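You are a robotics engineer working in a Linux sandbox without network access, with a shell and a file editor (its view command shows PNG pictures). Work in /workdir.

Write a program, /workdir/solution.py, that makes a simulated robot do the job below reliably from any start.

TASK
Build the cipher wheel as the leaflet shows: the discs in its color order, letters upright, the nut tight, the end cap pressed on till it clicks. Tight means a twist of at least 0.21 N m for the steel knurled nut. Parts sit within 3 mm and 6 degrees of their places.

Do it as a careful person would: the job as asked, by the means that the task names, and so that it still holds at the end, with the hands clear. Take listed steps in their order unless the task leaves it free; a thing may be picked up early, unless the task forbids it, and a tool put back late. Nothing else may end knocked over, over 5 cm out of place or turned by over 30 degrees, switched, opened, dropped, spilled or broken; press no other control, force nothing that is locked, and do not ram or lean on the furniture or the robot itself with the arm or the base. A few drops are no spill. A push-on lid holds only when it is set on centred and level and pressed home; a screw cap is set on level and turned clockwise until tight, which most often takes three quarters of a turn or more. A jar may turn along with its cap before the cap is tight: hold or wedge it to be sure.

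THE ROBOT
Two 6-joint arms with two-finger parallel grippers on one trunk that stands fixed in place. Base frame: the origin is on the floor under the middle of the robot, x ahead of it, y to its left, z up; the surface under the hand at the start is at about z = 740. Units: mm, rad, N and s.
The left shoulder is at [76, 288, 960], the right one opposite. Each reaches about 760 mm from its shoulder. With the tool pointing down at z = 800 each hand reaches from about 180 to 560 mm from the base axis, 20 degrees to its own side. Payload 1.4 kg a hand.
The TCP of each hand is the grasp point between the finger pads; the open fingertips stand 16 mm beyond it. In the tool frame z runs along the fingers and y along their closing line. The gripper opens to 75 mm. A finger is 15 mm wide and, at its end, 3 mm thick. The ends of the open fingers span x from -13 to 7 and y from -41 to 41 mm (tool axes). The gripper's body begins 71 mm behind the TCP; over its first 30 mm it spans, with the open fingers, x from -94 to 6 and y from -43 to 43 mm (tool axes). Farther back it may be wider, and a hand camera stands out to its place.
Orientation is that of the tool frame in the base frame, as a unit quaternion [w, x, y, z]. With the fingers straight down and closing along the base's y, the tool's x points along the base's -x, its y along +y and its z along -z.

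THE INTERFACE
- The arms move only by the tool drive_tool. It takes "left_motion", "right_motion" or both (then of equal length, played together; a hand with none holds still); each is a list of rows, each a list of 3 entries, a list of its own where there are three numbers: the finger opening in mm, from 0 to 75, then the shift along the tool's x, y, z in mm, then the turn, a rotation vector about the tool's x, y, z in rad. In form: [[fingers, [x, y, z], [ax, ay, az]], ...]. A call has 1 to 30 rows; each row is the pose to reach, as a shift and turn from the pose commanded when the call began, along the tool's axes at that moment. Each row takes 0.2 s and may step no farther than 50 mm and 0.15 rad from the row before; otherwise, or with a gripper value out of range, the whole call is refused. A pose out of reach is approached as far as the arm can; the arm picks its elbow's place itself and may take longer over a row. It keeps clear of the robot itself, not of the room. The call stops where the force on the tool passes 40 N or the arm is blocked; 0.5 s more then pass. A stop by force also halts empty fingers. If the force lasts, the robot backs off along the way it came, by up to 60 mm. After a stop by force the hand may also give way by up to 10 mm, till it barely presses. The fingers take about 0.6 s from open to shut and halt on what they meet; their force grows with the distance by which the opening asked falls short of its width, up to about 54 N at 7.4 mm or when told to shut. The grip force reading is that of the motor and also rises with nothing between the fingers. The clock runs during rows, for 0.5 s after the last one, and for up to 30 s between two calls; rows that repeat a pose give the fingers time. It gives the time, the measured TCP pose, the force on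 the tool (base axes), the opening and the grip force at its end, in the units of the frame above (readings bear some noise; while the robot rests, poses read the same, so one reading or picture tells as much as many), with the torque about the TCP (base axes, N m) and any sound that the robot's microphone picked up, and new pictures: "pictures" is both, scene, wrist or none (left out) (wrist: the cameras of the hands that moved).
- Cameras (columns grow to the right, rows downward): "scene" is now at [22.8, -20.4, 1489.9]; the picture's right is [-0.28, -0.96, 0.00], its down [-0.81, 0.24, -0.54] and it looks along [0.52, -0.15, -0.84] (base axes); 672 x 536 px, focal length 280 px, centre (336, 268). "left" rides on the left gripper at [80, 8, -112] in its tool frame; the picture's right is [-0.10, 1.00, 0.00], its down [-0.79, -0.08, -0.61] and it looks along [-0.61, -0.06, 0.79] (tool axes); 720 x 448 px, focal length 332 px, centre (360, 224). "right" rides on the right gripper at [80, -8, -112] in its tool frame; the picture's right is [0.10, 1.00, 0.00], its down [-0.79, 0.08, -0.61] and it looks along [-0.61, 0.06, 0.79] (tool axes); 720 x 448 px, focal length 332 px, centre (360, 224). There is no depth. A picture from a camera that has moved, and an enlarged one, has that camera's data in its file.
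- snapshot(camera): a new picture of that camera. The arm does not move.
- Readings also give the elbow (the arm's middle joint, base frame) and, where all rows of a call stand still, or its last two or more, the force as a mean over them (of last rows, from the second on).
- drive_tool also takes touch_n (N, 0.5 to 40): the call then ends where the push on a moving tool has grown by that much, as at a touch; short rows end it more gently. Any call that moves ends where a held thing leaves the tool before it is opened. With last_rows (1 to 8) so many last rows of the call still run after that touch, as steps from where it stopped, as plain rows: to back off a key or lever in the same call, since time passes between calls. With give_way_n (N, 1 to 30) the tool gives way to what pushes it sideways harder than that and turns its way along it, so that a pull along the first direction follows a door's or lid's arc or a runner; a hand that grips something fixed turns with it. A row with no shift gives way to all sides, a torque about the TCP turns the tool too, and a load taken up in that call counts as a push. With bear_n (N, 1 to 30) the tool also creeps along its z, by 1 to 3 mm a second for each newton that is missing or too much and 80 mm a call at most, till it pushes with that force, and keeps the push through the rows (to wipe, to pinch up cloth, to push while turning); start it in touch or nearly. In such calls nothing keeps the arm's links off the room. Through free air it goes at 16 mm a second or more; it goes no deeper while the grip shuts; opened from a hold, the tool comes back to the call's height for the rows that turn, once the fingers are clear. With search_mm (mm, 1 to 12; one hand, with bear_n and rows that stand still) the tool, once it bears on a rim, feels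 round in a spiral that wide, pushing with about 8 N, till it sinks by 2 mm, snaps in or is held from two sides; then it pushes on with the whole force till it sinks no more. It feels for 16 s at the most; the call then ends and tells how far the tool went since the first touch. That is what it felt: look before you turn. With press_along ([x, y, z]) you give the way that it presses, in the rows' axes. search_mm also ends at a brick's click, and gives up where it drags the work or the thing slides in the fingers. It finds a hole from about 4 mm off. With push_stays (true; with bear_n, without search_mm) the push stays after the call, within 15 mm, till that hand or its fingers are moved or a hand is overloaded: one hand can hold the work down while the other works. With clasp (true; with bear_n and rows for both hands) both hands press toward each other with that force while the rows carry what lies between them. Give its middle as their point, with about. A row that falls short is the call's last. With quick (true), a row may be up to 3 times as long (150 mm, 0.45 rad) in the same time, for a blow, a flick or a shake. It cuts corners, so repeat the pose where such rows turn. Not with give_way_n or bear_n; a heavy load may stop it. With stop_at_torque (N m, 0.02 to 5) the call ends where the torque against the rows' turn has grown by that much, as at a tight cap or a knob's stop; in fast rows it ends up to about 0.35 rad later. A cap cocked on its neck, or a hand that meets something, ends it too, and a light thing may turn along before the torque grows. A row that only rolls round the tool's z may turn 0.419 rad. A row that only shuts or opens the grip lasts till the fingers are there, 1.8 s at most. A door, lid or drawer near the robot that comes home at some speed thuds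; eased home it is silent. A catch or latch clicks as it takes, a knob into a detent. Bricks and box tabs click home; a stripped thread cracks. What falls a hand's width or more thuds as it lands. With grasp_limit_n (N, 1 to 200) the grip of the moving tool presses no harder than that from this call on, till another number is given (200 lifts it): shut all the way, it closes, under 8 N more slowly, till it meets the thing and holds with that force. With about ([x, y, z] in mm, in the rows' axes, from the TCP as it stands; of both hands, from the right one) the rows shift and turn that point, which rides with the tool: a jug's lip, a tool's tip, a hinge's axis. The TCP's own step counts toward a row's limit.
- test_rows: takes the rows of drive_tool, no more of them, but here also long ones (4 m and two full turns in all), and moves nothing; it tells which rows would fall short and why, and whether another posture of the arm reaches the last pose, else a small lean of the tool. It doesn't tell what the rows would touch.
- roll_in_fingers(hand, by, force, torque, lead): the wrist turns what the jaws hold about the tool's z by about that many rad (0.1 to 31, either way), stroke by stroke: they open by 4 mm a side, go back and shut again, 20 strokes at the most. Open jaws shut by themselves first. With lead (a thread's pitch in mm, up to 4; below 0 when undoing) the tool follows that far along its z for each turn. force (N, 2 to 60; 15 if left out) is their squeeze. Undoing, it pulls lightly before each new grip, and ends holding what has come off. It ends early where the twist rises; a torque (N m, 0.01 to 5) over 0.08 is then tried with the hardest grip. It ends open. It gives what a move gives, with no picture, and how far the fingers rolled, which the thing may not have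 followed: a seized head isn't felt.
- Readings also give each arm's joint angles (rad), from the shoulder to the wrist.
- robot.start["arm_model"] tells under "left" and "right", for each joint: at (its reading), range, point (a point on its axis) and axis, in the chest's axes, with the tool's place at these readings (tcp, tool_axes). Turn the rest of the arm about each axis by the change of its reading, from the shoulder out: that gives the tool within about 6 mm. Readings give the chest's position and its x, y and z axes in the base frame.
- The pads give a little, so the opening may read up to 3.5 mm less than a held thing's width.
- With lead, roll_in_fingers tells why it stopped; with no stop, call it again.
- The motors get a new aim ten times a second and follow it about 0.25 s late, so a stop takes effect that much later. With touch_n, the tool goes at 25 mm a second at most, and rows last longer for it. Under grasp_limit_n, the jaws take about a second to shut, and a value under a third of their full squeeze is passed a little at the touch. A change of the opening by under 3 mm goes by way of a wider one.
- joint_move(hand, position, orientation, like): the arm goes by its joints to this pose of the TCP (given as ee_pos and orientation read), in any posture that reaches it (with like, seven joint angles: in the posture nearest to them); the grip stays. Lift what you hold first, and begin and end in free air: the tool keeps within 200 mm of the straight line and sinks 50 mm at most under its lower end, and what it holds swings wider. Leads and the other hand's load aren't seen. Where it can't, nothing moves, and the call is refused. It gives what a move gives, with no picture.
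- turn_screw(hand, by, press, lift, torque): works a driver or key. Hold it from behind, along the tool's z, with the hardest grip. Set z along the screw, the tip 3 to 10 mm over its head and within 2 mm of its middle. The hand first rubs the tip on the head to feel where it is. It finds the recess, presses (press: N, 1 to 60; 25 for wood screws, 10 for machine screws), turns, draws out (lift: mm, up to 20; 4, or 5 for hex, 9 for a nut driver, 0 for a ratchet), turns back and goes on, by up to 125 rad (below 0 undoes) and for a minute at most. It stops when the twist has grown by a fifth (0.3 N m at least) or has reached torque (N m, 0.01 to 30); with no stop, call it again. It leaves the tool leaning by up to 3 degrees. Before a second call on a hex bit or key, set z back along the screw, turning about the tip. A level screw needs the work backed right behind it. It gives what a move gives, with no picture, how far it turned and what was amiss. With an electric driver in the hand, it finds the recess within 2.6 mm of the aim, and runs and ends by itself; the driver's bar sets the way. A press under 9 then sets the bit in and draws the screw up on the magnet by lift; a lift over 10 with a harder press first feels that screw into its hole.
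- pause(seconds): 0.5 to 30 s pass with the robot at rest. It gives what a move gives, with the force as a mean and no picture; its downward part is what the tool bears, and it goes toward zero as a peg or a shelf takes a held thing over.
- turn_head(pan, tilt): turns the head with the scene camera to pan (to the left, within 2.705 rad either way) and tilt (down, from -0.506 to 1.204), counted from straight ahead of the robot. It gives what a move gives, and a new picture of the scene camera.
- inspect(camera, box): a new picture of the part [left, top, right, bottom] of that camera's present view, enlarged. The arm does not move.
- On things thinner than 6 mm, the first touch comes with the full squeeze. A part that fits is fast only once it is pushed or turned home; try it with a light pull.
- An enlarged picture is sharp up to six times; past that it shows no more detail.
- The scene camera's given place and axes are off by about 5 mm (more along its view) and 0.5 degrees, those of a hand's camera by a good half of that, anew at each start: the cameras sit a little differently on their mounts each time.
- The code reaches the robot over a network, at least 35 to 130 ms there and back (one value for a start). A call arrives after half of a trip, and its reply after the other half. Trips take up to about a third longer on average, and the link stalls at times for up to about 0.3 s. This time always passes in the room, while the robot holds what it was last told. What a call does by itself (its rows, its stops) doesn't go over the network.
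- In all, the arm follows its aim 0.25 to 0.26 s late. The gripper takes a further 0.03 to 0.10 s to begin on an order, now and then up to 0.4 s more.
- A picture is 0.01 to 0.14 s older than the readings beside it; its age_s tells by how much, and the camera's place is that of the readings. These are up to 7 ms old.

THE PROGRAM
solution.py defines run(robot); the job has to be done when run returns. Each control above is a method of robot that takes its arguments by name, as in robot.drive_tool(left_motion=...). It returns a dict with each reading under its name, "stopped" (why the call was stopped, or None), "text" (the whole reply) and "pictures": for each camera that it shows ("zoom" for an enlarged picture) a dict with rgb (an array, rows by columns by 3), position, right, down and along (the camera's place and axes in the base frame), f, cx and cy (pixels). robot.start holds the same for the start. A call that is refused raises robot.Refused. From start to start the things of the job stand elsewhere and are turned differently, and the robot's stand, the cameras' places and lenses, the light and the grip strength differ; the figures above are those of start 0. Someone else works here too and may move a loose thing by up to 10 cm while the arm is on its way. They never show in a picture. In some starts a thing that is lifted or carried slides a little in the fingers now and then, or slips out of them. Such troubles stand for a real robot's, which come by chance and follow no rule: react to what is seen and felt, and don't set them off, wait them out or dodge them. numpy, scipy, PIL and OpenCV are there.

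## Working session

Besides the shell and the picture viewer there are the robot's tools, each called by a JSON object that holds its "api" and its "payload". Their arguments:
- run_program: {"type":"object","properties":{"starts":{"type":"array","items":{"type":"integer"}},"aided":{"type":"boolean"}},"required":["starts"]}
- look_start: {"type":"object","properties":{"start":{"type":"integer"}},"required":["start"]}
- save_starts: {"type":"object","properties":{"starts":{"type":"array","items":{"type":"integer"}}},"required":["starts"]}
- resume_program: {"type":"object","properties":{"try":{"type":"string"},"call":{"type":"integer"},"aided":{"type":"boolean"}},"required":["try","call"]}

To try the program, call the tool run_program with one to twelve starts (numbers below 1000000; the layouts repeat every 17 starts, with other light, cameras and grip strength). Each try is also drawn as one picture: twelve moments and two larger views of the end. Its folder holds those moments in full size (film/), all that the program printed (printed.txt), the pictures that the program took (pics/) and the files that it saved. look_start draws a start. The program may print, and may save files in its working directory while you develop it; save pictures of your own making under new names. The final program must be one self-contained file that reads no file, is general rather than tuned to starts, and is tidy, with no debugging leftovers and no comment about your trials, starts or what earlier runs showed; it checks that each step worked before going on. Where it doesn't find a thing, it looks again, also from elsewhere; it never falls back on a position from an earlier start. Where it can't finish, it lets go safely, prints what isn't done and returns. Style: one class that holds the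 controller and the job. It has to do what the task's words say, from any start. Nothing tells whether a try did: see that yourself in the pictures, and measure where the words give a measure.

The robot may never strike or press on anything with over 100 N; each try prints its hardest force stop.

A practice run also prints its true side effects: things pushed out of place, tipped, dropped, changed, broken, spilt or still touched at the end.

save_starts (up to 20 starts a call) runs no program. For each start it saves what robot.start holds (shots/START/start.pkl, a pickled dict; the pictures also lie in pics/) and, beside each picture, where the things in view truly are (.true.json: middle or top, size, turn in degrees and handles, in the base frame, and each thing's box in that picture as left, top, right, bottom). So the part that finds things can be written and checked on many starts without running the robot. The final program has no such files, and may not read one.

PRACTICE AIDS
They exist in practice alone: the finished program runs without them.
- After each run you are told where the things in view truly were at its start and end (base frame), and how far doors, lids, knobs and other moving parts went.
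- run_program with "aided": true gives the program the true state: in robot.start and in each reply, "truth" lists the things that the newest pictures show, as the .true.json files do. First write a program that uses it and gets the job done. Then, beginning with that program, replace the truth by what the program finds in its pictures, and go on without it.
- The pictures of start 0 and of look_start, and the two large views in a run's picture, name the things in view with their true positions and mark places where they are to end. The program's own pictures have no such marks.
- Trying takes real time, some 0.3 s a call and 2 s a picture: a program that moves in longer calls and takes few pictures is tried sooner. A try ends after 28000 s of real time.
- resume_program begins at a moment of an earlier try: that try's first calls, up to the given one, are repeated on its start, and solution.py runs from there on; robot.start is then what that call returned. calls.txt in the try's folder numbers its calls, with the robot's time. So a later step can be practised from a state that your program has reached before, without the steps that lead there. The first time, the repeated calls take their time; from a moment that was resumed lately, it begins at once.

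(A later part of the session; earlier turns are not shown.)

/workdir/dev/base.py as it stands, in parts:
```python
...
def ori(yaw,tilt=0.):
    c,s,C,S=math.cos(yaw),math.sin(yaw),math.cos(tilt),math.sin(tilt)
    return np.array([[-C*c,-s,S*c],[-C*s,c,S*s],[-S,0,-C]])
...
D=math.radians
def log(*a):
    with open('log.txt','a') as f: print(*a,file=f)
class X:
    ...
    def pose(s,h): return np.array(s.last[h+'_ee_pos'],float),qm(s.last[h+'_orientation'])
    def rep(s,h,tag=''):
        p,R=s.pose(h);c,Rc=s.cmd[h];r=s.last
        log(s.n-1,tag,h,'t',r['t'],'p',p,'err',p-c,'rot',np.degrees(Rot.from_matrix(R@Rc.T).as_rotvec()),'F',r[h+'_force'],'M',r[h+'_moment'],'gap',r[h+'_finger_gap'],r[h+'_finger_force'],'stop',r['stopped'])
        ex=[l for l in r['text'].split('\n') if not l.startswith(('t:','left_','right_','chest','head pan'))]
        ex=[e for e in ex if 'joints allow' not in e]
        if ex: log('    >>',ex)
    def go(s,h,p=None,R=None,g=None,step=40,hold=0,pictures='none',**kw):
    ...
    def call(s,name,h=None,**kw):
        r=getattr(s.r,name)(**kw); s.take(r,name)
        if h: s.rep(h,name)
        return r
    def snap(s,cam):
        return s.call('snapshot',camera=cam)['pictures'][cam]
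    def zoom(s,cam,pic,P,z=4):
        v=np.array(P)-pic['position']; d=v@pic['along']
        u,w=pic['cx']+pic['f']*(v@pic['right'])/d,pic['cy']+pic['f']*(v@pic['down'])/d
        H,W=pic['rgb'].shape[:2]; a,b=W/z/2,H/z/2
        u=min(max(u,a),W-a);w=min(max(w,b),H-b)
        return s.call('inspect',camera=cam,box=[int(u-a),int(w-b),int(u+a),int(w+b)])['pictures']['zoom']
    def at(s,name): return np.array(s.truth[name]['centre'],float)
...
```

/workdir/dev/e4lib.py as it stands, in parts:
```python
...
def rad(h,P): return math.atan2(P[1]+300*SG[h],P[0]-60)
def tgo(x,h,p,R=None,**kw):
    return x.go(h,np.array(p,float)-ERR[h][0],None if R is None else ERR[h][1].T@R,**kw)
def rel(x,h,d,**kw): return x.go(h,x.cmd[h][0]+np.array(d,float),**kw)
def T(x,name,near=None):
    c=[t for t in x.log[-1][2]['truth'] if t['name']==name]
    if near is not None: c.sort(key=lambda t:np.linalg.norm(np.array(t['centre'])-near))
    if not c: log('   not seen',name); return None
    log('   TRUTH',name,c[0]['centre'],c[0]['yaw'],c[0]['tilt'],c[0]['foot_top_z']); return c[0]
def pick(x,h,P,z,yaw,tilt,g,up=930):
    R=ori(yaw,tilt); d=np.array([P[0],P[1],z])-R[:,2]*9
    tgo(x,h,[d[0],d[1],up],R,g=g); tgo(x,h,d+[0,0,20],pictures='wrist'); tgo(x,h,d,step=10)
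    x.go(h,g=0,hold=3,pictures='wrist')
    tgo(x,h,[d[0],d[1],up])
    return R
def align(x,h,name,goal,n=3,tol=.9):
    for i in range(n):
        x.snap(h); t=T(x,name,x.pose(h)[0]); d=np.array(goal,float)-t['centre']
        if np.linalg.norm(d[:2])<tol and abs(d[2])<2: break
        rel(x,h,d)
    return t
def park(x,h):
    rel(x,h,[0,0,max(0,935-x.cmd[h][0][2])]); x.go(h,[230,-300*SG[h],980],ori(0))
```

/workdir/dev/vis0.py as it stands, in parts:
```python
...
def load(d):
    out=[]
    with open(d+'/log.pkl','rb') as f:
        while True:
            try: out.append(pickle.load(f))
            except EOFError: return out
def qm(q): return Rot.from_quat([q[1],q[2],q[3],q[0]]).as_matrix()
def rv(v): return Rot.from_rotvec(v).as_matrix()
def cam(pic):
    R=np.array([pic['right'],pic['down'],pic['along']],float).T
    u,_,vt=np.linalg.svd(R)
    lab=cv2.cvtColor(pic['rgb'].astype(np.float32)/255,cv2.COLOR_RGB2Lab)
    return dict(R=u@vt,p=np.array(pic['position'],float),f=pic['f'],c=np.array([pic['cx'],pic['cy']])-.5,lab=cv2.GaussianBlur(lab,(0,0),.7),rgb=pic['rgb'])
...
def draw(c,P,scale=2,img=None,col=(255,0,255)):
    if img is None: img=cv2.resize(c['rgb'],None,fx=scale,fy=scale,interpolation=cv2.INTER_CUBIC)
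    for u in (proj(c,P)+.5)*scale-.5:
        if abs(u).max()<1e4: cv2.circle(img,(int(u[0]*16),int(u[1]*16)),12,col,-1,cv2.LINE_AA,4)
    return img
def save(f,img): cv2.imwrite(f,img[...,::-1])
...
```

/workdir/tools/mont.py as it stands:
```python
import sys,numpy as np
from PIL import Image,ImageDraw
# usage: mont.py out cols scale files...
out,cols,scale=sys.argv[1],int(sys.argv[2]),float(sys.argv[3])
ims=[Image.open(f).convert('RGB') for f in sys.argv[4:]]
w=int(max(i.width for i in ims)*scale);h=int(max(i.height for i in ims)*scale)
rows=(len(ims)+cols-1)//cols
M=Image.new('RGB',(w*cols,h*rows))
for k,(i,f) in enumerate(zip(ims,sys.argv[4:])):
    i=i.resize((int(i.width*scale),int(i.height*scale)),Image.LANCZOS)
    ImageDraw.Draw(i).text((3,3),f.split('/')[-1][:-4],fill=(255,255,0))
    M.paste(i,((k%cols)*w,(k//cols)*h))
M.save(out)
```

```bash
cd /workdir; cat > tools/lg.sh <<'E'
#!/bin/bash
d=${1:-$(ls -d runs/* | tail -1)}
sed -e 's/ go left/ L/; s/ go right/ R/; s/stop None//; s/ cipher disc//; s/  */ /g; s/\[ /[/g' $d/log.txt
E
chmod +x tools/lg.sh; tools/lg.sh | head -48 | cut -c1-170;  tools/lg.sh | grep -E "==|TRUTH|>>|stop" | tail -42 | cut -c1-170
```

```text
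1 L t 1.4 p [231.2 300.6 979.9] err [1.2 0.6 -0.1] rot [0. 0. 0.11] F [1.2, 0.6, 0.1] M [-0.01, 0.0, 0.05] gap 75.1 0.1 
2 R t 3.2 p [230.7 -300.1 980. ] err [0.7 -0.1 0. ] rot [-0.11 -0.23 -0.11] F [1.8, -0.2, 0.8] M [-0.01, 0.02, 0.01] gap 75.0 0.1 
===== blue
4 R t 5.1 p [351.1 -125.6 935.1] err [-1.56 0.2 0.1 ] rot [0.09 0.05 -0.09] F [-1.3, -1.5, -1.4] M [0.01, 0.02, -0.03] gap 65.9 0.1 
5 R t 6.5 p [352.4 -124.6 782.9] err [-0.26 1.2 1.04] rot [0.2 0.08 -0.09] F [0.0, -0.4, 0.8] M [-0.01, 0.02, 0.01] gap 65.9 0.1 
6 R t 7.5 p [367.1 -120.2 766.7] err [14.44 5.6 4.84] rot [1.03 -3.51 -0.15] F [0.2, 0.2, 7.5] M [0.0, -0.67, -0.02] gap 65.9 0.0 
7 R t 9.3 p [365. -117.7 766. ] err [12.34 8.1 4.14] rot [1.86 -3.03 -0.3 ] F [1.8, 1.3, 9.6] M [0.02, -0.04, -0.03] gap 0.0 43.9 
8 R t 10.9 p [352.2 -125.6 934.9] err [-0.46 0.2 -0.1 ] rot [-0.02 0.01 -0.07] F [0.2, -0.8, -1.0] M [0.01, 0.02, 0.01] gap 0.0 44.2 
9 R t 12.3 p [382.8 18.2 929.3] err [-1.09 -0.7 0.44] rot [-0.29 -0. -0.4 ] F [-1.9, -2.2, -1.1] M [0.01, -0.02, -0.01] gap 0.0 44.1 
 TRUTH blue [360.0, -136.0, 746.0] 91.0 0 [740.0, 752.0]
11 R t 13.3 p [386.7 35.8 946.4] err [-25.19 -142.1 -129.46] rot [0.16 -0.19 -0.24] F [1.2, 1.0, 0.2] M [-0.02, -0.06, 0.0] gap 0.0 44.3 
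 >> ['right hand out of reach, approached as far as the arm can: row 1 (row 1: joint 4 at its end (1 is at the shoulder); short by 13.0 mm and 0.0 rad)']
 TRUTH blue [360.0, -136.0, 746.0] 91.0 0 [740.0, 752.0]
13 R t 14.2 p [386.9 36.2 946.5] err [-27.8 -158.6 -146.9] rot [-0.15 0.06 -0.01] F [-0.4, -0.4, 0.1] M [0.0, -0.04, 0.0] gap 0.0 44.1 
 >> ['right hand out of reach, approached as far as the arm can: row 1 (row 1: joint 4 at its end (1 is at the shoulder); short by 35.0 mm and 0.0 rad)']
 TRUTH blue [360.0, -136.0, 746.0] 91.0 0 [740.0, 752.0]
15 R t 15.0 p [386.9 36.2 946.5] err [-28. -159. -147.] rot [0. 0. 0.] F [0.2, -0.3, 0.5] M [0.01, 0.02, -0.02] gap 0.0 43.7 
 >> ['right hand out of reach, approached as far as the arm can: row 1 (row 1: joint 4 at its end (1 is at the shoulder); short by 35.0 mm and 0.0 rad)']
16 R t 16.8 p [386.5 37.6 921. ] err [-0.4 1.4 -0.5] rot [-0.05 0.11 0. ] F [-0.1, -0.8, 0.0] M [-0.04, 0.01, -0.02] gap 0.0 43.9 
 TRUTH blue [360.0, -136.0, 746.0] 91.0 0 [740.0, 752.0]
17 R t 18.8 p [385.6 36.6 949.6] err [-1.3 0.4 -45.9] rot [0.54 -0.4 0.06] F [-1.0, 0.4, -0.3] M [0.0, 0.01, -0.01] gap 0.0 44.7 
 >> ['right hand out of reach, approached as far as the arm can: row 7 (row 7: joint 4 at its end (1 is at the shoulder); short by 6.0 mm and 0.0 rad)']
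 TRUTH blue [360.0, -136.0, 746.0] 91.0 0 [740.0, 752.0]
18 R t 20.6 p [385.2 36.2 949.4] err [-0.4 -0.4 -0.2] rot [-0.05 0.11 0. ] F [0.4, 0.5, 1.2] M [-0.03, 0.02, -0.04] gap 66.2 0.1 
 TRUTH blue [360.0, -136.0, 746.0] 91.0 0 [740.0, 752.0]
19 R t 21.4 p [384.6 36.9 928.6] err [-1. 0.3 -1.4] rot [-0.2 0.17 -0.05] F [1.2, 1.3, 0.0] M [-0.04, 0.04, 0.01] gap 66.2 0.0 
===== yellow
20 R t 22.2 p [385. 36.9 936. ] err [-0.6 0.3 1. ] rot [0. 0. 0.] F [-2.6, -2.3, -0.8] M [0.03, -0.02, -0.01] gap 66.2 0.0 
21 R t 24.8 p [230. -300.6 981.5] err [0. -0.6 1.5] rot [-0.34 0. 0.11] F [1.9, 0.0, 1.1] M [0.0, 0.0, 0.0] gap 66.2 0.0 
22 L t 26.8 p [482.3 282.7 936. ] err [-0.14 0.15 1. ] rot [0.13 -0.08 0.21] F [-3.3, -0.2, -0.8] M [0.01, -0.06, 0.02] gap 65.8 0.0 
23 L t 28.2 p [483.4 281.5 782.7] err [0.96 -1.05 0.84] rot [0.03 -0.08 0.08] F [-0.4, -0.5, 0.9] M [-0.03, 0.0, 0.0] gap 65.8 0.1 
24 L t 29.4 p [482.8 281.8 762.1] err [0.36 -0.75 0.24] rot [0.03 0.03 0.08] F [0.1, 0.5, 1.3] M [0.01, 0.01, 0.0] gap 65.8 0.2 
25 L t 31.6 p [482.8 282.6 762.2] err [0.36 0.05 0.34] rot [0.14 0.03 0.21] F [0.5, 0.1, 0.5] M [0.0, 0.03, 0.03] gap 0.0 43.3 
26 L t 33.2 p [482.1 282.8 934.4] err [-0.34 0.25 -0.6 ] rot [0.13 0.15 0.32] F [-1.5, 0.6, -0.3] M [0.0, 0.0, 0.02] gap 0.0 43.6 
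27 L t 35.4 p [383.4 20.7 929.1] err [0.59 0.19 0.24] rot [-0.21 0.04 0.05] F [-2.6, 1.2, -0.7] M [0.01, -0.03, 0.01] gap 0.0 43.1 
 TRUTH yellow [556.0, 258.0, 746.0] 115.0 0 [740.0, 752.0]
29 L t 36.9 p [310.4 -79.1 991.8] err [95.59 135.39 -84.06] rot [-0.36 0.22 -0.19] F [-1.1, 2.1, -1.3] M [-0.01, 0.04, 0.0] gap 0.0 44.1 
 >> ['left hand out of reach, approached as far as the arm can: row 4 (row 4: joint 4 at its end (1 is at the shoulder); short by 7.0 mm and 0.0 rad)']
 TRUTH yellow [556.0, 258.0, 746.0] 115.0 0 [740.0, 752.0]
31 L t 37.8 p [307.5 -81.8 993.1] err [165.1 232.3 -145.7] rot [-0. -0.01 -0.04] F [-0.4, 2.9, -0.1] M [0.0, -0.01, 0.0] gap 0.0 43.3 
 >> ['left hand out of reach, approached as far as the arm can: row 1 (row 1: joint 4 at its end (1 is at the shoulder); short by 32.0 mm and 0.0 rad)']
 TRUTH yellow [556.0, 258.0, 746.0] 115.0 0 [740.0, 752.0]
33 L t 38.6 p [304.6 -83.3 993.3] err [165.1 233.5 -146.8] rot [-0.31 -0.5 -0.14] F [1.9, -1.8, 1.1] M [0.0, 0.0, 0.01] gap 0.0 43.5 
 >> ['left hand out of reach, approached as far as the arm can: row 1 (row 1: joint 4 at its end (1 is at the shoulder); short by 32.0 mm and 0.0 rad)']
34 L t 40.4 p [304.8 -83.7 967.2] err [0.2 -0.4 -1.1] rot [0. 0. 0.] F [1.2, -1.7, 0.8] M [0.02, 0.0, -0.01] gap 0.0 43.3 
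 TRUTH yellow [556.0, 258.0, 746.0] 115.0 0 [740.0, 752.0]
35 L t 42.4 p [304.7 -82.7 998. ] err [0.1 0.6 -44.3] rot [-0.31 -0.12 0.09] F [-0.6, 1.4, -0.2] M [-0.03, 0.0, -0.02] gap 0.0 43.2 
 >> ['left hand out of reach, approached as far as the arm can: row 7 (row 7: joint 4 at its end (1 is at the shoulder); short by 6.0 mm and 0.0 rad)']
 TRUTH yellow [556.0, 258.0, 746.0] 115.0 0 [740.0, 752.0]
 >> ['left hand out of reach, approached as far as the arm can: row 1 (row 1: joint 4 at its end (1 is at the shoulder); short by 32.0 mm and 0.0 rad)']
 TRUTH yellow [556.0, 258.0, 746.0] 115.0 0 [740.0, 752.0]
 >> ['left hand out of reach, approached as far as the arm can: row 7 (row 7: joint 4 at its end (1 is at the shoulder); short by 6.0 mm and 0.0 rad)']
 TRUTH yellow [556.0, 258.0, 746.0] 115.0 0 [740.0, 752.0]
 TRUTH yellow [556.0, 258.0, 746.0] 115.0 0 [740.0, 752.0]
===== red
 TRUTH red [386.0, 21.0, 911.0] 166.0 0 [905.0, 917.0]
 TRUTH red [388.0, 22.0, 895.0] 166.0 0 [888.0, 901.0]
 TRUTH red [388.0, 24.0, 891.0] 166.0 1 [885.0, 897.0]
 TRUTH red [389.0, 23.0, 870.0] 166.0 0 [864.0, 876.0]
 TRUTH red [388.0, 23.0, 820.0] 166.0 0 [814.0, 826.0]
 TRUTH red [388.0, 24.0, 763.0] 166.0 0 [757.0, 769.0]
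===== white
 >> ['left hand out of reach, approached as far as the arm can: row 3 (row 3: joint 4 at its end (1 is at the shoulder); short by 7.0 mm and 0.017 rad)']
 >> ['left hand out of reach, approached as far as the arm can: row 5 (row 5: joint 4 at its end (1 is at the shoulder); short by 8.0 mm and 0.0 rad)']
 TRUTH white [388.0, 18.0, 911.0] 146.0 0 [905.0, 918.0]
 TRUTH white [388.0, 23.0, 894.0] 147.0 0 [888.0, 900.0]
 TRUTH white [388.0, 24.0, 872.0] 147.0 0 [865.0, 878.0]
 TRUTH white [388.0, 23.0, 819.0] 147.0 1 [813.0, 826.0]
 TRUTH white [388.0, 24.0, 775.0] 147.0 0 [769.0, 781.0]
===== purple
 TRUTH purple [385.0, 23.0, 913.0] -32.0 1 [906.0, 919.0]
 TRUTH purple [387.0, 22.0, 893.0] -32.0 1 [887.0, 900.0]
 TRUTH purple [389.0, 22.0, 893.0] -32.0 1 [887.0, 899.0]
 TRUTH purple [388.0, 24.0, 869.0] -32.0 1 [862.0, 875.0]
 TRUTH purple [388.0, 24.0, 819.0] -32.0 1 [813.0, 826.0]
 TRUTH purple [388.0, 23.0, 787.0] -32.0 0 [781.0, 793.0]
===== orange
 TRUTH orange [387.0, 27.0, 913.0] 175.0 0 [906.0, 919.0]
 TRUTH orange [386.0, 25.0, 890.0] 175.0 0 [884.0, 897.0]
 TRUTH orange [389.0, 23.0, 894.0] 175.0 0 [888.0, 900.0]
 TRUTH orange [389.0, 23.0, 870.0] 175.0 0 [864.0, 877.0]
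 TRUTH orange [388.0, 23.0, 821.0] 175.0 0 [814.0, 827.0]
 TRUTH orange [388.0, 24.0, 799.0] 177.0 0 [793.0, 805.0]
===== teal
 TRUTH teal [384.0, 23.0, 911.0] -103.0 0 [905.0, 917.0]
 TRUTH teal [388.0, 22.0, 894.0] -103.0 0 [888.0, 901.0]
 TRUTH teal [388.0, 24.0, 892.0] -103.0 1 [885.0, 898.0]
 TRUTH teal [389.0, 23.0, 869.0] -103.0 0 [863.0, 875.0]
 TRUTH teal [388.0, 23.0, 834.0] -103.0 1 [827.0, 840.0]
 TRUTH teal [388.0, 23.0, 811.0] -103.0 0 [805.0, 817.0]
```

```bash
cd /workdir; tools/lg.sh | tail -12 | head -6| cut -c1-170; cat > dev/e4.py <<'E'
def run(robot):
    x=X(robot)
    L,R='left','right'
    x.go(L,[230,300,980],ori(0)); x.go(R,[230,-300,980],ori(0))
    x.call('turn_head',pan=-.3,tilt=1.1)
    x.go(R,[300,-100,980],ori(D(100)))
    pic=x.snap('scene'); x.zoom('scene',pic,[300,-100,1060],2.5)
    x.go(R,[330,-50,980],ori(D(0),D(-10)))
    pic=x.snap('scene'); x.zoom('scene',pic,[330,-50,1060],2.5)
    x.go(R,[330,-100,900],ori(D(60),D(50)))
    pic=x.snap('scene'); x.zoom('scene',pic,[290,-140,960],2.5)
    x.go(R,[230,-300,980],ori(0))
    x.call('turn_head',pan=.1,tilt=1.1)
    F=x.at('green iron foot'); prev=None
    for k,c in enumerate('blue yellow red white purple orange teal'.split()):
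        name=c+' cipher disc'; P=x.at(name); h=L if P[1]>0 else R
        log('=====',name)
        if prev and prev!=h: park(x,prev)
        prev=h; tilt=D(28 if c=='blue' else 15)
        Rm=ori(rad(h,P),tilt); tgo(x,h,[P[0],P[1],900],Rm,pictures='wrist'); P=x.at(name)
        pick(x,h,P,748,rad(h,P),tilt,66,up=910)
        Rm=ori(rad(h,F),tilt); tgo(x,h,np.array([F[0],F[1],905])-Rm[:,2]*9,Rm)
        align(x,h,name,[F[0],F[1],893],n=1)
        zf=763+12*k
        rel(x,h,[0,0,-25],step=5,touch_n=6,pictures='wrist'); t=T(x,name)
        rel(x,h,[0,0,max(zf+1,815)-t['centre'][2]],step=5,touch_n=6,pictures='wrist'); T(x,name)
        x.go(h,g=66,hold=3)
        rel(x,h,[0,0,920-x.cmd[h][0][2]])
    park(x,h); x.snap('scene')
E
cat dev/base.py dev/e4lib.py dev/e4.py > solution.py
```

```text
112 L t 134.2 p [386.9 22.5 910.6] err [0.09 0.99 0.74] rot [-0.23 0.05 0.31] F [0.1, -0.5, 0.2] M [0.0, -0.01, 0.0] gap 46.9 58.9 
 TRUTH teal [388.0, 24.0, 892.0] -103.0 1 [885.0, 898.0]
114 L t 135.1 p [387.3 21.5 911.9] err [0.49 0.99 1.04] rot [-0.42 -0.12 0.3 ] F [-0.9, 1.2, -0.7] M [0.01, 0.0, 0.0] gap 46.9 58.9 
115 L t 136.7 p [387.2 20.8 887.9] err [0.39 0.29 2.04] rot [-0.27 -0.05 0.31] F [-0.3, -0.5, 0.1] M [0.02, 0.02, -0.04] gap 46.9 58.9 
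 TRUTH teal [389.0, 23.0, 869.0] -103.0 0 [863.0, 875.0]
116 L t 138.9 p [386.9 21.3 852.4] err [0.09 0.79 2.54] rot [-0.23 0.05 0.31] F [0.2, -0.5, 0.7] M [0.06, 0.02, -0.02] gap 46.9 59.3 
```

{"api": "run_program", "payload": {"starts": [5], "aided": true}}

```text
start 5: the program ran to its end; ended at 154 s after 114 calls; force stops 1, the hardest at 40 N; side effects: none; picture: runs/009_start5/film.png
truly, at the start (base frame, mm): green iron foot middle [388.0, 23.0, 810.0], turned -125.0 degrees; blue cipher disc middle [357.0, -122.0, 746.0], turned 87.0 degrees; yellow cipher disc middle [488.0, 286.0, 746.0], turned 118.0 degrees; red cipher disc middle [330.0, 156.0, 746.0], turned 178.0 degrees; white cipher disc middle [504.0, 58.0, 746.0], turned 157.0 degrees; purple cipher disc middle [496.0, 186.0, 746.0], turned -7.0 degrees; orange cipher disc middle [287.0, -97.0, 746.0], turned 172.0 degrees; teal cipher disc middle [397.0, 153.0, 746.0], turned -86.0 degrees; brass post middle [447.0, -115.0, 799.0], turned 68.0 degrees; brass post middle [430.0, -160.0, 799.0], turned 68.0 degrees; maple bridge middle [276.0, 40.0, 745.0], turned 102.0 degrees; steel knurled nut middle [326.0, 308.0, 747.0], turned 136.0 degrees; white end cap middle [358.0, 237.0, 750.0], turned 29.0 degrees; post holder middle [438.0, -137.0, 748.0], turned -112.0 degrees; brass thumb nut middle [375.0, 344.0, 747.0], turned 90.0 degrees; brass thumb nut middle [355.0, 398.0, 747.0], turned 90.0 degrees
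truly, at the end (base frame, mm): green iron foot middle [388.0, 23.0, 810.0], turned -125.0 degrees; blue cipher disc middle [358.0, -115.0, 746.0], turned 84.0 degrees; yellow cipher disc middle [388.0, 24.0, 763.0], turned 79.0 degrees; red cipher disc middle [388.0, 23.0, 775.0], turned 166.0 degrees; white cipher disc middle [388.0, 24.0, 787.0], turned 145.0 degrees; purple cipher disc middle [388.0, 23.0, 799.0], turned -34.0 degrees; orange cipher disc middle [388.0, 23.0, 811.0], turned 176.0 degrees; teal cipher disc middle [388.0, 23.0, 823.0], turned -104.0 degrees; brass post middle [447.0, -115.0, 799.0], turned 68.0 degrees; brass post middle [430.0, -160.0, 799.0], turned 68.0 degrees; maple bridge middle [276.0, 40.0, 745.0], turned 102.0 degrees; steel knurled nut middle [326.0, 308.0, 747.0], turned 136.0 degrees; white end cap middle [358.0, 237.0, 750.0], turned 29.0 degrees; cipher leaflet middle [386.0, -421.0, 873.0], turned -92.0 degrees; brass thumb nut middle [375.0, 344.0, 747.0], turned 90.0 degrees; letter block middle [430.0, 390.0, 756.0], turned -87.0 degrees
truly, parts that move: crayon case lid turns from 0 (shut) to 115 (open) degrees: -0 at the start, -0 to -0 on the way, -0 at the end
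```

```bash
cd /workdir; tools/lg.sh | grep -E "==|TRUTH|>>|stop" | cut -c1-170; d=$(ls -d runs/* | tail -1); tail -1 $d/calls.txt
cat > tools/t3.py <<'E'
import sys;sys.path.insert(0,'dev')
from vis0 import *
L=load(sys.argv[1]);ims=[]
def box(x,y,z):
    c=np.array([[a,b,d] for a in x for b in y for d in z],float)
    return np.vstack([np.linspace(c[i],c[j],25) for i in range(8) for j in range(i) if bin(i^j).count('1')==1])
last=None
for n,tag,r,cmd in L[:20]:
    if 'right_ee_pos' in r: last=r
    if 'zoom' in r.get('pictures',{}):
        c=cam(r['pictures']['zoom']);c['p']=c['p']+[-.65,3.35,-5.1];c['R']=rv(np.radians([.19,.25,.34]))@c['R']
        R=rv(np.radians([2.1,-.9,-2]))@qm(last['right_orientation']);p=np.array(last['right_ee_pos'])+[3,3,-5]
        c['rgb']=(255*(c['rgb']/255)**.55).astype(np.uint8)
        img=draw(c,p+box([-94,6],[-43,43],[-71,-101])@R.T,1)
        img=draw(c,p+box([-13,7],[-41,41],[16,6])@R.T,1,img,(0,255,0))
        img=draw(c,p+(np.array([80,-8,-112])+box([-10,10],[-10,10],[-10,10]))@R.T,1,img,(0,255,255))
        ims.append(img)
save('view/a.png',np.hstack(ims))
E
python3 tools/t3.py $d
```

```text
 >> ['right hand out of reach, approached as far as the arm can: row 8 (row 8: joint 4 at its end (1 is at the shoulder); short by 6.0 mm and 0.14 rad)']
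===== blue
19 R t 23.9 p [350.1 -128.4 765.4] err [-0.28 -1.23 4.45] rot [-0.14 0.12 -0.87] F [-1.2, -0.3, 2.6] M [-0.06, 0.0, 0.0] gap 0.0 45.4 stop stopped in row 4 (right hand): 
 >> ['stops so far: 1, the hardest at 40 N', 'stopped in row 4 (right hand): the force on the tool passed its limit at 40 N (the readings are from after the stop); the co
 >> ['stops so far: 1, the hardest at 40 N']
 >> ['stops so far: 1, the hardest at 40 N']
 TRUTH blue [358.0, -115.0, 746.0] 84.0 0 [740.0, 752.0]
 >> ["right hand out of reach, approached as far as the arm can: row 4 (row 4: the arm can't take that pose from this posture; short by 19.0 mm and 0.0 rad)", 'stops so f
 >> ['stops so far: 1, the hardest at 40 N']
 TRUTH blue [358.0, -115.0, 746.0] 84.0 0 [740.0, 752.0]
 >> ["right hand out of reach, approached as far as the arm can: row 7 (row 7: the arm can't take that pose from this posture; short by 7.0 mm and 0.0 rad)", 'stops so fa
 TRUTH blue [358.0, -115.0, 746.0] 84.0 0 [740.0, 752.0]
 >> ['stops so far: 1, the hardest at 40 N']
 >> ['stops so far: 1, the hardest at 40 N']
===== yellow
 >> ['stops so far: 1, the hardest at 40 N']
 >> ['stops so far: 1, the hardest at 40 N']
 >> ['stops so far: 1, the hardest at 40 N']
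 >> ['stops so far: 1, the hardest at 40 N']
 >> ['stops so far: 1, the hardest at 40 N']
 >> ['stops so far: 1, the hardest at 40 N']
 >> ['stops so far: 1, the hardest at 40 N']
 >> ['stops so far: 1, the hardest at 40 N']
 >> ['stops so far: 1, the hardest at 40 N']
 TRUTH yellow [385.0, 20.0, 900.0] 79.0 1 [893.0, 906.0]
 >> ['stops so far: 1, the hardest at 40 N']
 >> ['stops so far: 1, the hardest at 40 N']
 TRUTH yellow [389.0, 24.0, 869.0] 80.0 1 [863.0, 876.0]
 >> ['stops so far: 1, the hardest at 40 N']
 TRUTH yellow [388.0, 24.0, 816.0] 79.0 1 [809.0, 822.0]
 >> ['stops so far: 1, the hardest at 40 N']
 >> ['stops so far: 1, the hardest at 40 N']
===== red
 >> ['stops so far: 1, the hardest at 40 N']
 >> ['stops so far: 1, the hardest at 40 N']
 >> ['stops so far: 1, the hardest at 40 N']
 >> ['stops so far: 1, the hardest at 40 N']
 >> ['stops so far: 1, the hardest at 40 N']
 >> ['stops so far: 1, the hardest at 40 N']
 >> ['stops so far: 1, the hardest at 40 N']
 TRUTH red [385.0, 23.0, 902.0] 166.0 1 [896.0, 908.0]
 >> ['stops so far: 1, the hardest at 40 N']
 >> ['stops so far: 1, the hardest at 40 N']
 TRUTH red [388.0, 23.0, 868.0] 166.0 1 [862.0, 874.0]
 >> ['stops so far: 1, the hardest at 40 N']
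 TRUTH red [388.0, 23.0, 816.0] 166.0 1 [810.0, 822.0]
 >> ['stops so far: 1, the hardest at 40 N']
 >> ['stops so far: 1, the hardest at 40 N']
===== white
 >> ['stops so far: 1, the hardest at 40 N']
 >> ['stops so far: 1, the hardest at 40 N']
 >> ['stops so far: 1, the hardest at 40 N']
 >> ['stops so far: 1, the hardest at 40 N']
 >> ['stops so far: 1, the hardest at 40 N']
 >> ['stops so far: 1, the hardest at 40 N']
 >> ['stops so far: 1, the hardest at 40 N']
 TRUTH white [387.0, 22.0, 902.0] 145.0 0 [896.0, 908.0]
 >> ['stops so far: 1, the hardest at 40 N']
 >> ['stops so far: 1, the hardest at 40 N']
 TRUTH white [387.0, 23.0, 869.0] 145.0 0 [863.0, 876.0]
 >> ['stops so far: 1, the hardest at 40 N']
 TRUTH white [388.0, 24.0, 816.0] 145.0 0 [810.0, 822.0]
 >> ['stops so far: 1, the hardest at 40 N']
 >> ['stops so far: 1, the hardest at 40 N']
===== purple
 >> ['stops so far: 1, the hardest at 40 N']
 >> ['stops so far: 1, the hardest at 40 N']
 >> ['stops so far: 1, the hardest at 40 N']
 >> ['stops so far: 1, the hardest at 40 N']
 >> ['stops so far: 1, the hardest at 40 N']
 >> ['stops so far: 1, the hardest at 40 N']
 >> ['stops so far: 1, the hardest at 40 N']
 TRUTH purple [386.0, 22.0, 901.0] -33.0 1 [895.0, 908.0]
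 >> ['stops so far: 1, the hardest at 40 N']
 >> ['stops so far: 1, the hardest at 40 N']
 TRUTH purple [387.0, 23.0, 870.0] -33.0 1 [863.0, 876.0]
 >> ['stops so far: 1, the hardest at 40 N']
 TRUTH purple [388.0, 23.0, 814.0] -33.0 1 [807.0, 821.0]
 >> ['stops so far: 1, the hardest at 40 N']
 >> ['stops so far: 1, the hardest at 40 N']
===== orange
 >> ['stops so far: 1, the hardest at 40 N']
 >> ['stops so far: 1, the hardest at 40 N']
 >> ['stops so far: 1, the hardest at 40 N']
 >> ['stops so far: 1, the hardest at 40 N']
 >> ['stops so far: 1, the hardest at 40 N']
 >> ['stops so far: 1, the hardest at 40 N']
 >> ['stops so far: 1, the hardest at 40 N']
 >> ['stops so far: 1, the hardest at 40 N']
 >> ['stops so far: 1, the hardest at 40 N']
 TRUTH orange [388.0, 25.0, 901.0] 176.0 0 [895.0, 907.0]
 >> ['stops so far: 1, the hardest at 40 N']
 >> ['stops so far: 1, the hardest at 40 N']
 TRUTH orange [387.0, 24.0, 868.0] 176.0 0 [862.0, 874.0]
 >> ['stops so far: 1, the hardest at 40 N']
 TRUTH orange [388.0, 23.0, 824.0] 176.0 0 [818.0, 830.0]
 >> ['stops so far: 1, the hardest at 40 N']
 >> ['stops so far: 1, the hardest at 40 N']
===== teal
 >> ['stops so far: 1, the hardest at 40 N']
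 >> ['stops so far: 1, the hardest at 40 N']
 >> ['stops so far: 1, the hardest at 40 N']
 >> ['stops so far: 1, the hardest at 40 N']
 >> ['stops so far: 1, the hardest at 40 N']
 >> ['stops so far: 1, the hardest at 40 N']
 >> ['stops so far: 1, the hardest at 40 N']
 >> ['stops so far: 1, the hardest at 40 N']
 >> ['stops so far: 1, the hardest at 40 N']
 TRUTH teal [386.0, 22.0, 901.0] -103.0 1 [895.0, 908.0]
 >> ['stops so far: 1, the hardest at 40 N']
 >> ['stops so far: 1, the hardest at 40 N']
 TRUTH teal [388.0, 23.0, 869.0] -103.0 1 [863.0, 875.0]
 >> ['stops so far: 1, the hardest at 40 N']
 TRUTH teal [388.0, 23.0, 837.0] -103.0 1 [830.0, 843.0]
 >> ['stops so far: 1, the hardest at 40 N']
 >> ['stops so far: 1, the hardest at 40 N']
 >> ['stops so far: 1, the hardest at 40 N']
 >> ['stops so far: 1, the hardest at 40 N']
114 153.5 s snapshot
```

View /workdir/view/a.png

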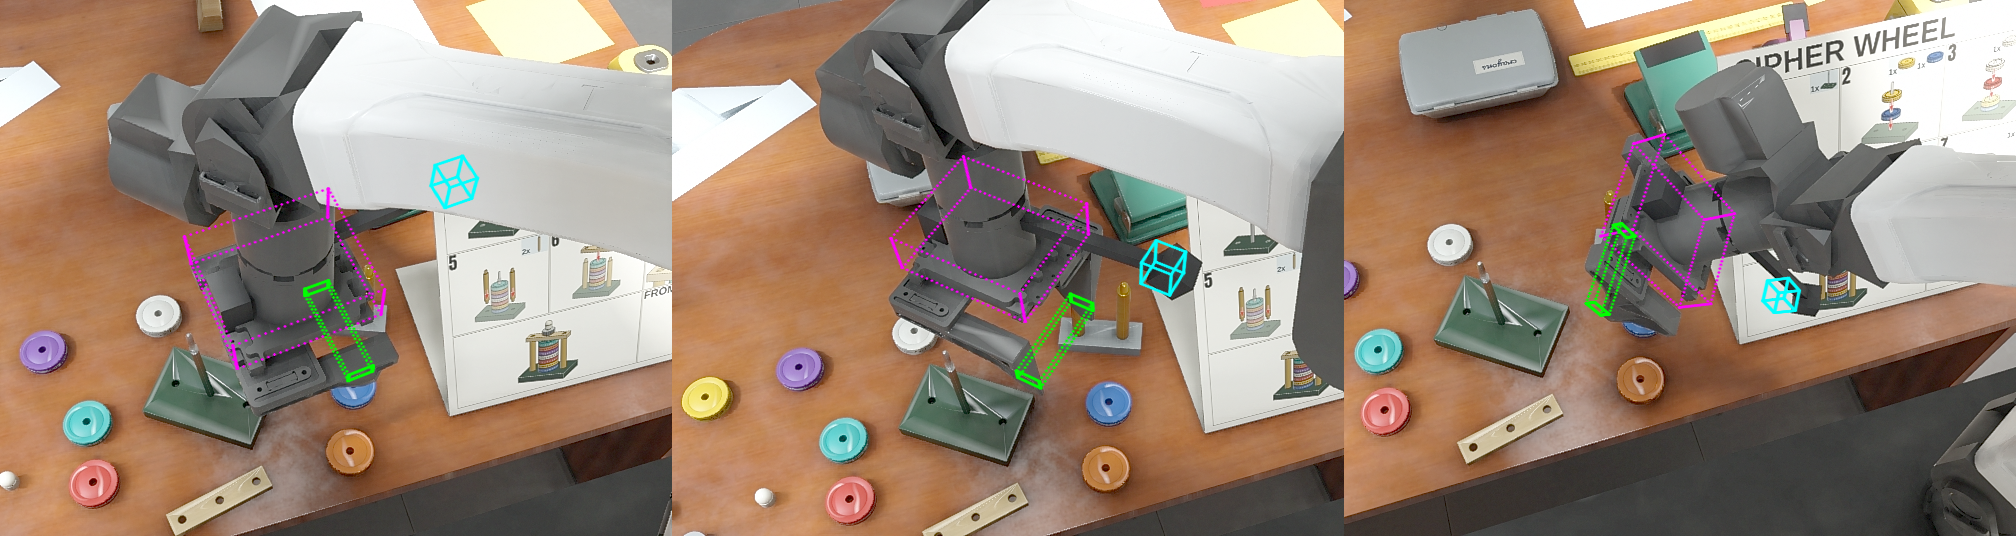

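```bash
cd /workdir; sed -i "s/if 'joints allow' not in e\]/if 'joints allow' not in e and not e.startswith('stops so far')]/" dev/base.py; tools/lg.sh | grep -A8 "== blue" | grep -v "'stops so far: 1, the hardest at 40 N'\]"| cut -c1-420; d=$(ls -d runs/* | tail -1); python3 tools/mont.py view/a.png 3 0.7 $(ls $d/pics/*right.png | grep -v 000_ | head -3)
```

```text
===== blue
15 R t 18.7 p [352.7 -124.6 904.6] err [-1.3 0.4 -0.4] rot [0.12 0.43 -0.78] F [-1.0, -1.2, -0.8] M [-0.01, -0.02, 0.0] gap 75.0 0.0 
16 R t 20.0 p [350.1 -126.8 913.7] err [-0.28 0.37 -1.3 ] rot [0.23 0.07 -0.28] F [0.0, 0.2, -0.3] M [-0.01, -0.04, 0.0] gap 65.8 0.1 
17 R t 21.4 p [349.6 -127.5 781.5] err [-0.78 -0.33 0.55] rot [0.26 0.08 -0.39] F [-0.4, 0.1, 2.4] M [0.02, 0.07, -0.03] gap 65.8 0.0 
18 R t 22.4 p [348.9 -127.7 761.2] err [-1.48 -0.53 0.25] rot [0.28 0.08 -0.49] F [-0.4, 0.5, 1.0] M [0.01, 0.0, -0.05] gap 65.8 0.1 
19 R t 23.9 p [350.1 -128.4 765.4] err [-0.28 -1.23 4.45] rot [-0.14 0.12 -0.87] F [-1.2, -0.3, 2.6] M [-0.06, 0.0, 0.0] gap 0.0 45.4 stop stopped in row 4 (right hand): the force on the tool passed its limit at 40 N (the readings are from after the stop); the commanded pose is now the measured one
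 >> ['stops so far: 1, the hardest at 40 N', 'stopped in row 4 (right hand): the force on the tool passed its limit at 40 N (the readings are from after the stop); the commanded pose is now the measured one']
20 R t 25.3 p [350.1 -127.1 912.9] err [-0.28 0.07 -2.1 ] rot [-0.01 0.35 0.15] F [0.9, 0.4, 0.6] M [0.03, 0.0, 0.02] gap 0.0 45.1 
```

View /workdir/view/a.png

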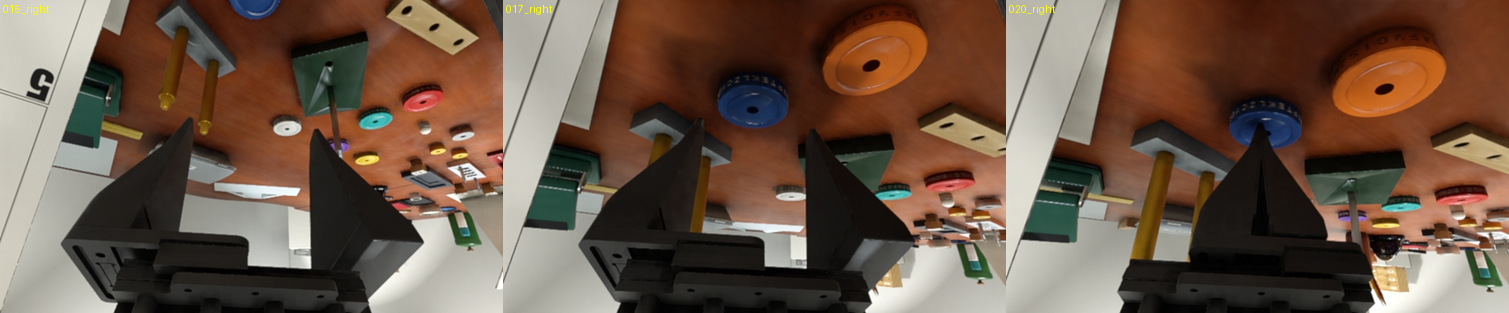

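```bash
cd /workdir; cat > dev/e5.py <<'E'
def run(robot):
    x=X(robot)
    L,R='left','right'
    F=np.array([388,23.4,0]); a=D(-125); u=np.array([math.cos(a),math.sin(a),0])
    for P,H,yaw in (([447,-115],F-40*u,D(5)),([430,-160],F+40*u,D(25))):
        log('===== post')
        h=R; tilt=D(10); P=np.array(P,float)
        Rm=pick(x,h,P,836,D(20),tilt,30,up=900)
        Rm=ori(yaw,tilt)
        tgo(x,h,[P[0],P[1],945],Rm)
        tgo(x,h,np.array([H[0],H[1],940])-Rm[:,2]*9,Rm)
        align(x,h,'brass post',[H[0],H[1],900],n=1)
        rel(x,h,[0,0,-82],step=10,touch_n=6)
        t=align(x,h,'brass post',[H[0],H[1],813],n=3,tol=.8)
        pic=x.snap(h); x.zoom(h,pic,[H[0],H[1],765],3)
        rel(x,h,[0,0,-20],step=3,touch_n=5,pictures='wrist'); t=T(x,'brass post',H+[0,0,800])
        if t['centre'][2]>802:
            x.go(h,hold=3,bear_n=8,search_mm=5,press_along=(Rm.T@[0,0,-1]).tolist(),pictures='wrist'); x.cmd[h]=x.pose(h); t=T(x,'brass post',H+[0,0,800])
        x.go(h,g=24,hold=3,pictures='wrist'); T(x,'brass post',H+[0,0,800])
        rel(x,h,[0,0,930-x.cmd[h][0][2]],step=15,pictures='wrist'); T(x,'brass post',H+[0,0,800])
    park(x,h); pic=x.snap('scene'); x.zoom('scene',pic,F+[0,0,800],6)
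E
cat dev/base.py dev/e4lib.py dev/e5.py > solution.py
```

```text
(no output)
```

{"api": "resume_program", "payload": {"try": "009_start5", "call": 114, "aided": true}}

```text
start 5: the program ran to its end; ended at 198 s after 44 calls; force stops 1, the hardest at 40 N; side effects: none; picture: runs/010_start5/film.png
truly, at the start (base frame, mm): green iron foot middle [388.0, 23.0, 810.0], turned -125.0 degrees; blue cipher disc middle [357.0, -122.0, 746.0], turned 87.0 degrees; yellow cipher disc middle [488.0, 286.0, 746.0], turned 118.0 degrees; red cipher disc middle [330.0, 156.0, 746.0], turned 178.0 degrees; white cipher disc middle [504.0, 58.0, 746.0], turned 157.0 degrees; purple cipher disc middle [496.0, 186.0, 746.0], turned -7.0 degrees; orange cipher disc middle [287.0, -97.0, 746.0], turned 172.0 degrees; teal cipher disc middle [397.0, 153.0, 746.0], turned -86.0 degrees; brass post middle [447.0, -115.0, 799.0], turned 68.0 degrees; brass post middle [430.0, -160.0, 799.0], turned 68.0 degrees; maple bridge middle [276.0, 40.0, 745.0], turned 102.0 degrees; steel knurled nut middle [326.0, 308.0, 747.0], turned 136.0 degrees; white end cap middle [358.0, 237.0, 750.0], turned 29.0 degrees; post holder middle [438.0, -137.0, 748.0], turned -112.0 degrees; brass thumb nut middle [375.0, 344.0, 747.0], turned 90.0 degrees; brass thumb nut middle [355.0, 398.0, 747.0], turned 90.0 degrees
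truly, at the end (base frame, mm): green iron foot middle [388.0, 23.0, 810.0], turned -125.0 degrees; blue cipher disc middle [360.0, -112.0, 746.0], turned 95.0 degrees; yellow cipher disc middle [388.0, 23.0, 763.0], turned 79.0 degrees; red cipher disc middle [388.0, 23.0, 775.0], turned 167.0 degrees; white cipher disc middle [388.0, 24.0, 787.0], turned 148.0 degrees; purple cipher disc middle [388.0, 24.0, 799.0], turned -31.0 degrees; orange cipher disc middle [388.0, 24.0, 811.0], turned -179.0 degrees; teal cipher disc middle [388.0, 23.0, 823.0], turned -97.0 degrees; brass post middle [411.0, 56.0, 800.0], turned 54.0 degrees; brass post middle [365.0, -9.0, 800.0], turned 74.0 degrees; maple bridge middle [276.0, 40.0, 745.0], turned 102.0 degrees; steel knurled nut middle [326.0, 308.0, 747.0], turned 136.0 degrees; white end cap middle [358.0, 237.0, 750.0], turned 29.0 degrees; cipher leaflet middle [387.0, -421.0, 873.0], turned -92.0 degrees; brass thumb nut middle [375.0, 344.0, 747.0], turned 90.0 degrees; brass thumb nut middle [355.0, 398.0, 747.0], turned 90.0 degrees
truly, parts that move: crayon case lid turns from 0 (shut) to 115 (open) degrees: -0 at the start, -0 to -0 on the way, -0 at the end; hole punch lever turns from 0 (shut) to 27 (open) degrees: -0 at the start, -0 to -0 on the way, -0 at the end
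```

```bash
cd /workdir; tools/lg.sh | cut -c1-220; d=$(ls -d runs/* | tail -1); tail -1 $d/calls.txt; ls $d/pics/*png | xargs -n1 basename | tr '\n' ' '
```

```text
===== post
1 R t 154.9 p [441.6 -116.6 905.8] err [-0.93 1.93 0.8 ] rot [0.08 0.09 0.19] F [-1.9, -0.5, -0.9] M [-0.01, 0.02, -0.03] gap 30.8 0.1 
2 R t 155.7 p [441.1 -116. 872.4] err [-1.43 2.53 2.54] rot [0.21 0. 0.31] F [1.1, -0.4, -0.1] M [0.01, 0.02, 0.0] gap 30.8 0.0 
3 R t 156.7 p [441.3 -116.7 851.3] err [-1.23 1.83 1.44] rot [0.08 0.09 0.19] F [-0.1, 0.6, 0.5] M [0.0, -0.01, -0.01] gap 30.8 0.1 
4 R t 158.3 p [441.1 -116.6 851.1] err [-1.43 1.93 1.24] rot [0.08 0.09 0.19] F [0.2, 0.8, 0.8] M [-0.02, -0.07, -0.05] gap 12.8 59.4 
5 R t 159.3 p [441.3 -117.8 903.5] err [-1.23 0.73 -1.5 ] rot [0.05 0.32 0.06] F [-0.7, -0.7, -1.9] M [-0.03, 0.01, -0.02] gap 12.8 59.1 
6 R t 160.3 p [442.7 -116.9 949.5] err [-1.3 1.1 -0.5] rot [0.01 0.05 0.65] F [-2.6, -1.4, -2.5] M [0.02, 0.01, 0.01] gap 12.8 59.2 
7 R t 161.7 p [415.7 -4.4 951.6] err [9.31 -57.43 -2.26] rot [0.28 0.06 0.21] F [1.1, -0.3, -0.2] M [0.03, 0.0, 0.01] gap 12.8 59.0 
 >> ['right hand out of reach, approached as far as the arm can: row 4 (row 4: joint 4 at its end (1 is at the shoulder); short by 24.0 mm and 0.0 rad)']
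 TRUTH brass post [420.0, -1.0, 898.0] 53.0 2 [844.0, 951.0]
9 R t 162.6 p [414.2 -1.2 951.2] err [7.56 -53.97 -2.4 ] rot [0.11 -0.22 0.24] F [-1.2, 0.0, -1.8] M [0.02, 0.03, 0.02] gap 12.8 59.0 
 >> ['right hand out of reach, approached as far as the arm can: row 1 (row 1: joint 4 at its end (1 is at the shoulder); short by 25.0 mm and 0.0 rad)']
10 R t 166.4 p [414.4 0.1 870.4] err [0.2 1.3 1.2] rot [0.02 -0.24 -0.1 ] F [-0.4, -0.3, -0.8] M [-0.02, 0.01, 0.02] gap 12.8 59.6 
 TRUTH brass post [420.0, 2.0, 817.0] 53.0 2 [763.0, 870.0]
12 R t 167.5 p [406. 52.4 865.2] err [0.86 -0.57 0. ] rot [-0.11 -0.13 -0. ] F [-1.7, -2.7, -1.6] M [0.02, -0.02, 0.01] gap 12.8 58.5 
 TRUTH brass post [410.0, 56.0, 811.0] 54.0 2 [758.0, 865.0]
14 R t 168.4 p [406.4 53.1 866.6] err [0.31 -0.03 -0.6 ] rot [0.01 -0.24 0.01] F [-3.2, -3.7, -1.7] M [-0.02, 0.02, 0.0] gap 12.8 59.0 
 TRUTH brass post [411.0, 56.0, 813.0] 54.0 2 [759.0, 866.0]
18 R t 170.7 p [406.2 54.5 855.5] err [0.11 1.37 8.3 ] rot [0.24 -0.1 -0.09] F [-1.4, -1.3, 0.0] M [0.0, 0.0, -0.02] gap 12.8 58.6 stop stopped in row 7 (right hand): the force on the tool changed by as much as was asked
 >> ["stopped in row 7 (right hand): the force on the tool changed by as much as was asked; the commanded pose now lies on the row's line, as far along as the tool got"]
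 TRUTH brass post [411.0, 57.0, 801.0] 54.0 2 [748.0, 855.0]
19 R t 172.1 p [406.8 54.5 855.4] err [0.6 0. -0.1] rot [-0.24 -0.02 0.1 ] F [-1.2, -1.3, -0.2] M [0.06, 0.0, -0.01] gap 23.9 0.1 
 TRUTH brass post [411.0, 56.0, 800.0] 54.0 0 [747.0, 853.0]
20 R t 173.5 p [406. 53.2 898.8] err [-0.2 -1.3 -31.2] rot [-0.23 -0.14 0.1 ] F [0.3, 0.2, 0.7] M [-0.02, -0.02, 0.01] gap 23.9 0.0 
 >> ['right hand out of reach, approached as far as the arm can: row 4 (row 4: joint 4 at its end (1 is at the shoulder); short by 16.0 mm and 0.0 rad)']
 TRUTH brass post [411.0, 56.0, 800.0] 54.0 0 [747.0, 853.0]
===== post
21 R t 175.3 p [423. -165.1 902.2] err [-2.53 -1.57 -2.8 ] rot [0. 0.2 -0.53] F [0.9, -0.4, -0.8] M [0.0, 0.03, 0.0] gap 29.9 0.0 
22 R t 176.1 p [426.2 -164.3 870.8] err [0.67 -0.77 0.94] rot [0.19 -0.24 -0.39] F [0.3, -0.3, 0.8] M [0.01, 0.05, -0.01] gap 29.9 0.1 
23 R t 177.1 p [425.1 -163.8 850. ] err [-0.43 -0.27 0.14] rot [0.17 -0.13 -0.39] F [-1.1, -0.6, 0.0] M [-0.01, -0.04, 0.01] gap 29.9 0.1 
24 R t 178.7 p [425. -163.5 850.1] err [-0.53 0.03 0.24] rot [0.05 -0.15 -0.29] F [-0.8, 0.1, -0.6] M [0.02, -0.03, 0.0] gap 12.9 58.9 
25 R t 179.8 p [425.1 -163.7 902.8] err [-0.43 -0.17 -2.2 ] rot [-0.11 0.06 -0.3 ] F [-0.4, -0.5, -1.3] M [0.01, -0.01, 0.03] gap 12.9 59.3 
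26 R t 180.7 p [426.5 -163.2 948. ] err [-0.5 -0.2 -2. ] rot [-0.02 0.13 -0.45] F [-1.9, -1.0, -2.5] M [0.02, 0.0, -0.03] gap 12.9 59.3 
27 R t 182.3 p [360.1 -12.1 953.3] err [-0.54 0.93 -0.56] rot [0.06 0.15 -0.11] F [-1.9, -2.2, -1.7] M [0.04, 0.0, 0.01] gap 12.9 58.8 
 TRUTH brass post [361.0, -4.0, 901.0] 74.0 2 [847.0, 954.0]
29 R t 183.2 p [364.4 -17.1 951.7] err [-0.3 1.29 -1.16] rot [-0. 0.02 -0.34] F [2.0, 2.9, -0.8] M [0.01, 0.01, -0.02] gap 12.9 59.2 
30 R t 187.1 p [364. -18. 871.6] err [-0.7 0.39 0.74] rot [0.13 -0.07 -0.33] F [-0.2, -0.1, -0.5] M [-0.03, 0.01, -0.01] gap 12.9 59.2 
 TRUTH brass post [366.0, -11.0, 818.0] 74.0 1 [765.0, 872.0]
32 R t 187.9 p [363.2 -16.4 865.8] err [-0.55 0.36 -0.06] rot [0.09 0.04 -0.11] F [-0.4, -0.4, -1.5] M [0.0, 0.02, 0.01] gap 12.9 59.1 
 TRUTH brass post [366.0, -11.0, 813.0] 74.0 1 [760.0, 867.0]
34 R t 188.8 p [362. -14.6 865.3] err [-0.81 0.52 -0.56] rot [0.09 0.04 -0.11] F [0.0, -0.8, -0.3] M [0.03, 0.03, 0.0] gap 12.9 58.9 
 TRUTH brass post [365.0, -10.0, 813.0] 74.0 1 [759.0, 866.0]
38 R t 191.0 p [362.3 -14.9 853. ] err [-0.51 0.22 7.14] rot [0.14 -0.18 -0.11] F [0.5, -0.2, -0.1] M [0.0, -0.02, 0.01] gap 12.9 58.7 stop stopped in row 7 (right hand): the force on the tool changed by as much as was a
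 >> ["stopped in row 7 (right hand): the force on the tool changed by as much as was asked; the commanded pose now lies on the row's line, as far along as the tool got"]
 TRUTH brass post [366.0, -10.0, 800.0] 74.0 1 [747.0, 854.0]
39 R t 192.7 p [362.4 -14.9 853.1] err [0.1 0. 0.1] rot [0. 0. 0.] F [-0.3, -0.6, -1.0] M [-0.01, 0.01, 0.02] gap 24.1 0.0 
 TRUTH brass post [365.0, -9.0, 800.0] 74.0 0 [747.0, 853.0]
40 R t 194.5 p [363.3 -14.7 928.3] err [1. 0.2 -1.7] rot [-0.16 0.2 -0.01] F [-0.9, -0.8, -1.2] M [-0.01, -0.01, -0.02] gap 24.1 0.0 
 TRUTH brass post [365.0, -9.0, 800.0] 74.0 0 [747.0, 853.0]
41 R t 195.3 p [363.5 -14.9 933.1] err [1.2 0. -1.9] rot [-0.14 0.08 -0.01] F [1.0, 0.1, -0.2] M [0.0, -0.03, 0.01] gap 24.1 0.0 
42 R t 197.7 p [230.8 -299.6 980.3] err [0.8 0.4 0.3] rot [-0.23 -0.23 0. ] F [0.6, -0.6, 0.8] M [0.01, 0.02, 0.03] gap 24.1 0.1 
158 197.8 s inspect
139_scene.png 141_right.png 143_right.png 148_right.png 151_right.png 153_right.png 155_right.png 156_right.png 157_zoom.png 158_right.png 160_right.png 161_right.png 163_right.png 165_right.png 170_right.png 173_right.png 175_right.png 177_right.png 178_right.png 179_zoom.png 180_right.png 182_right.png 183_right.png 186_scene.png 187_zoom.png 
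```

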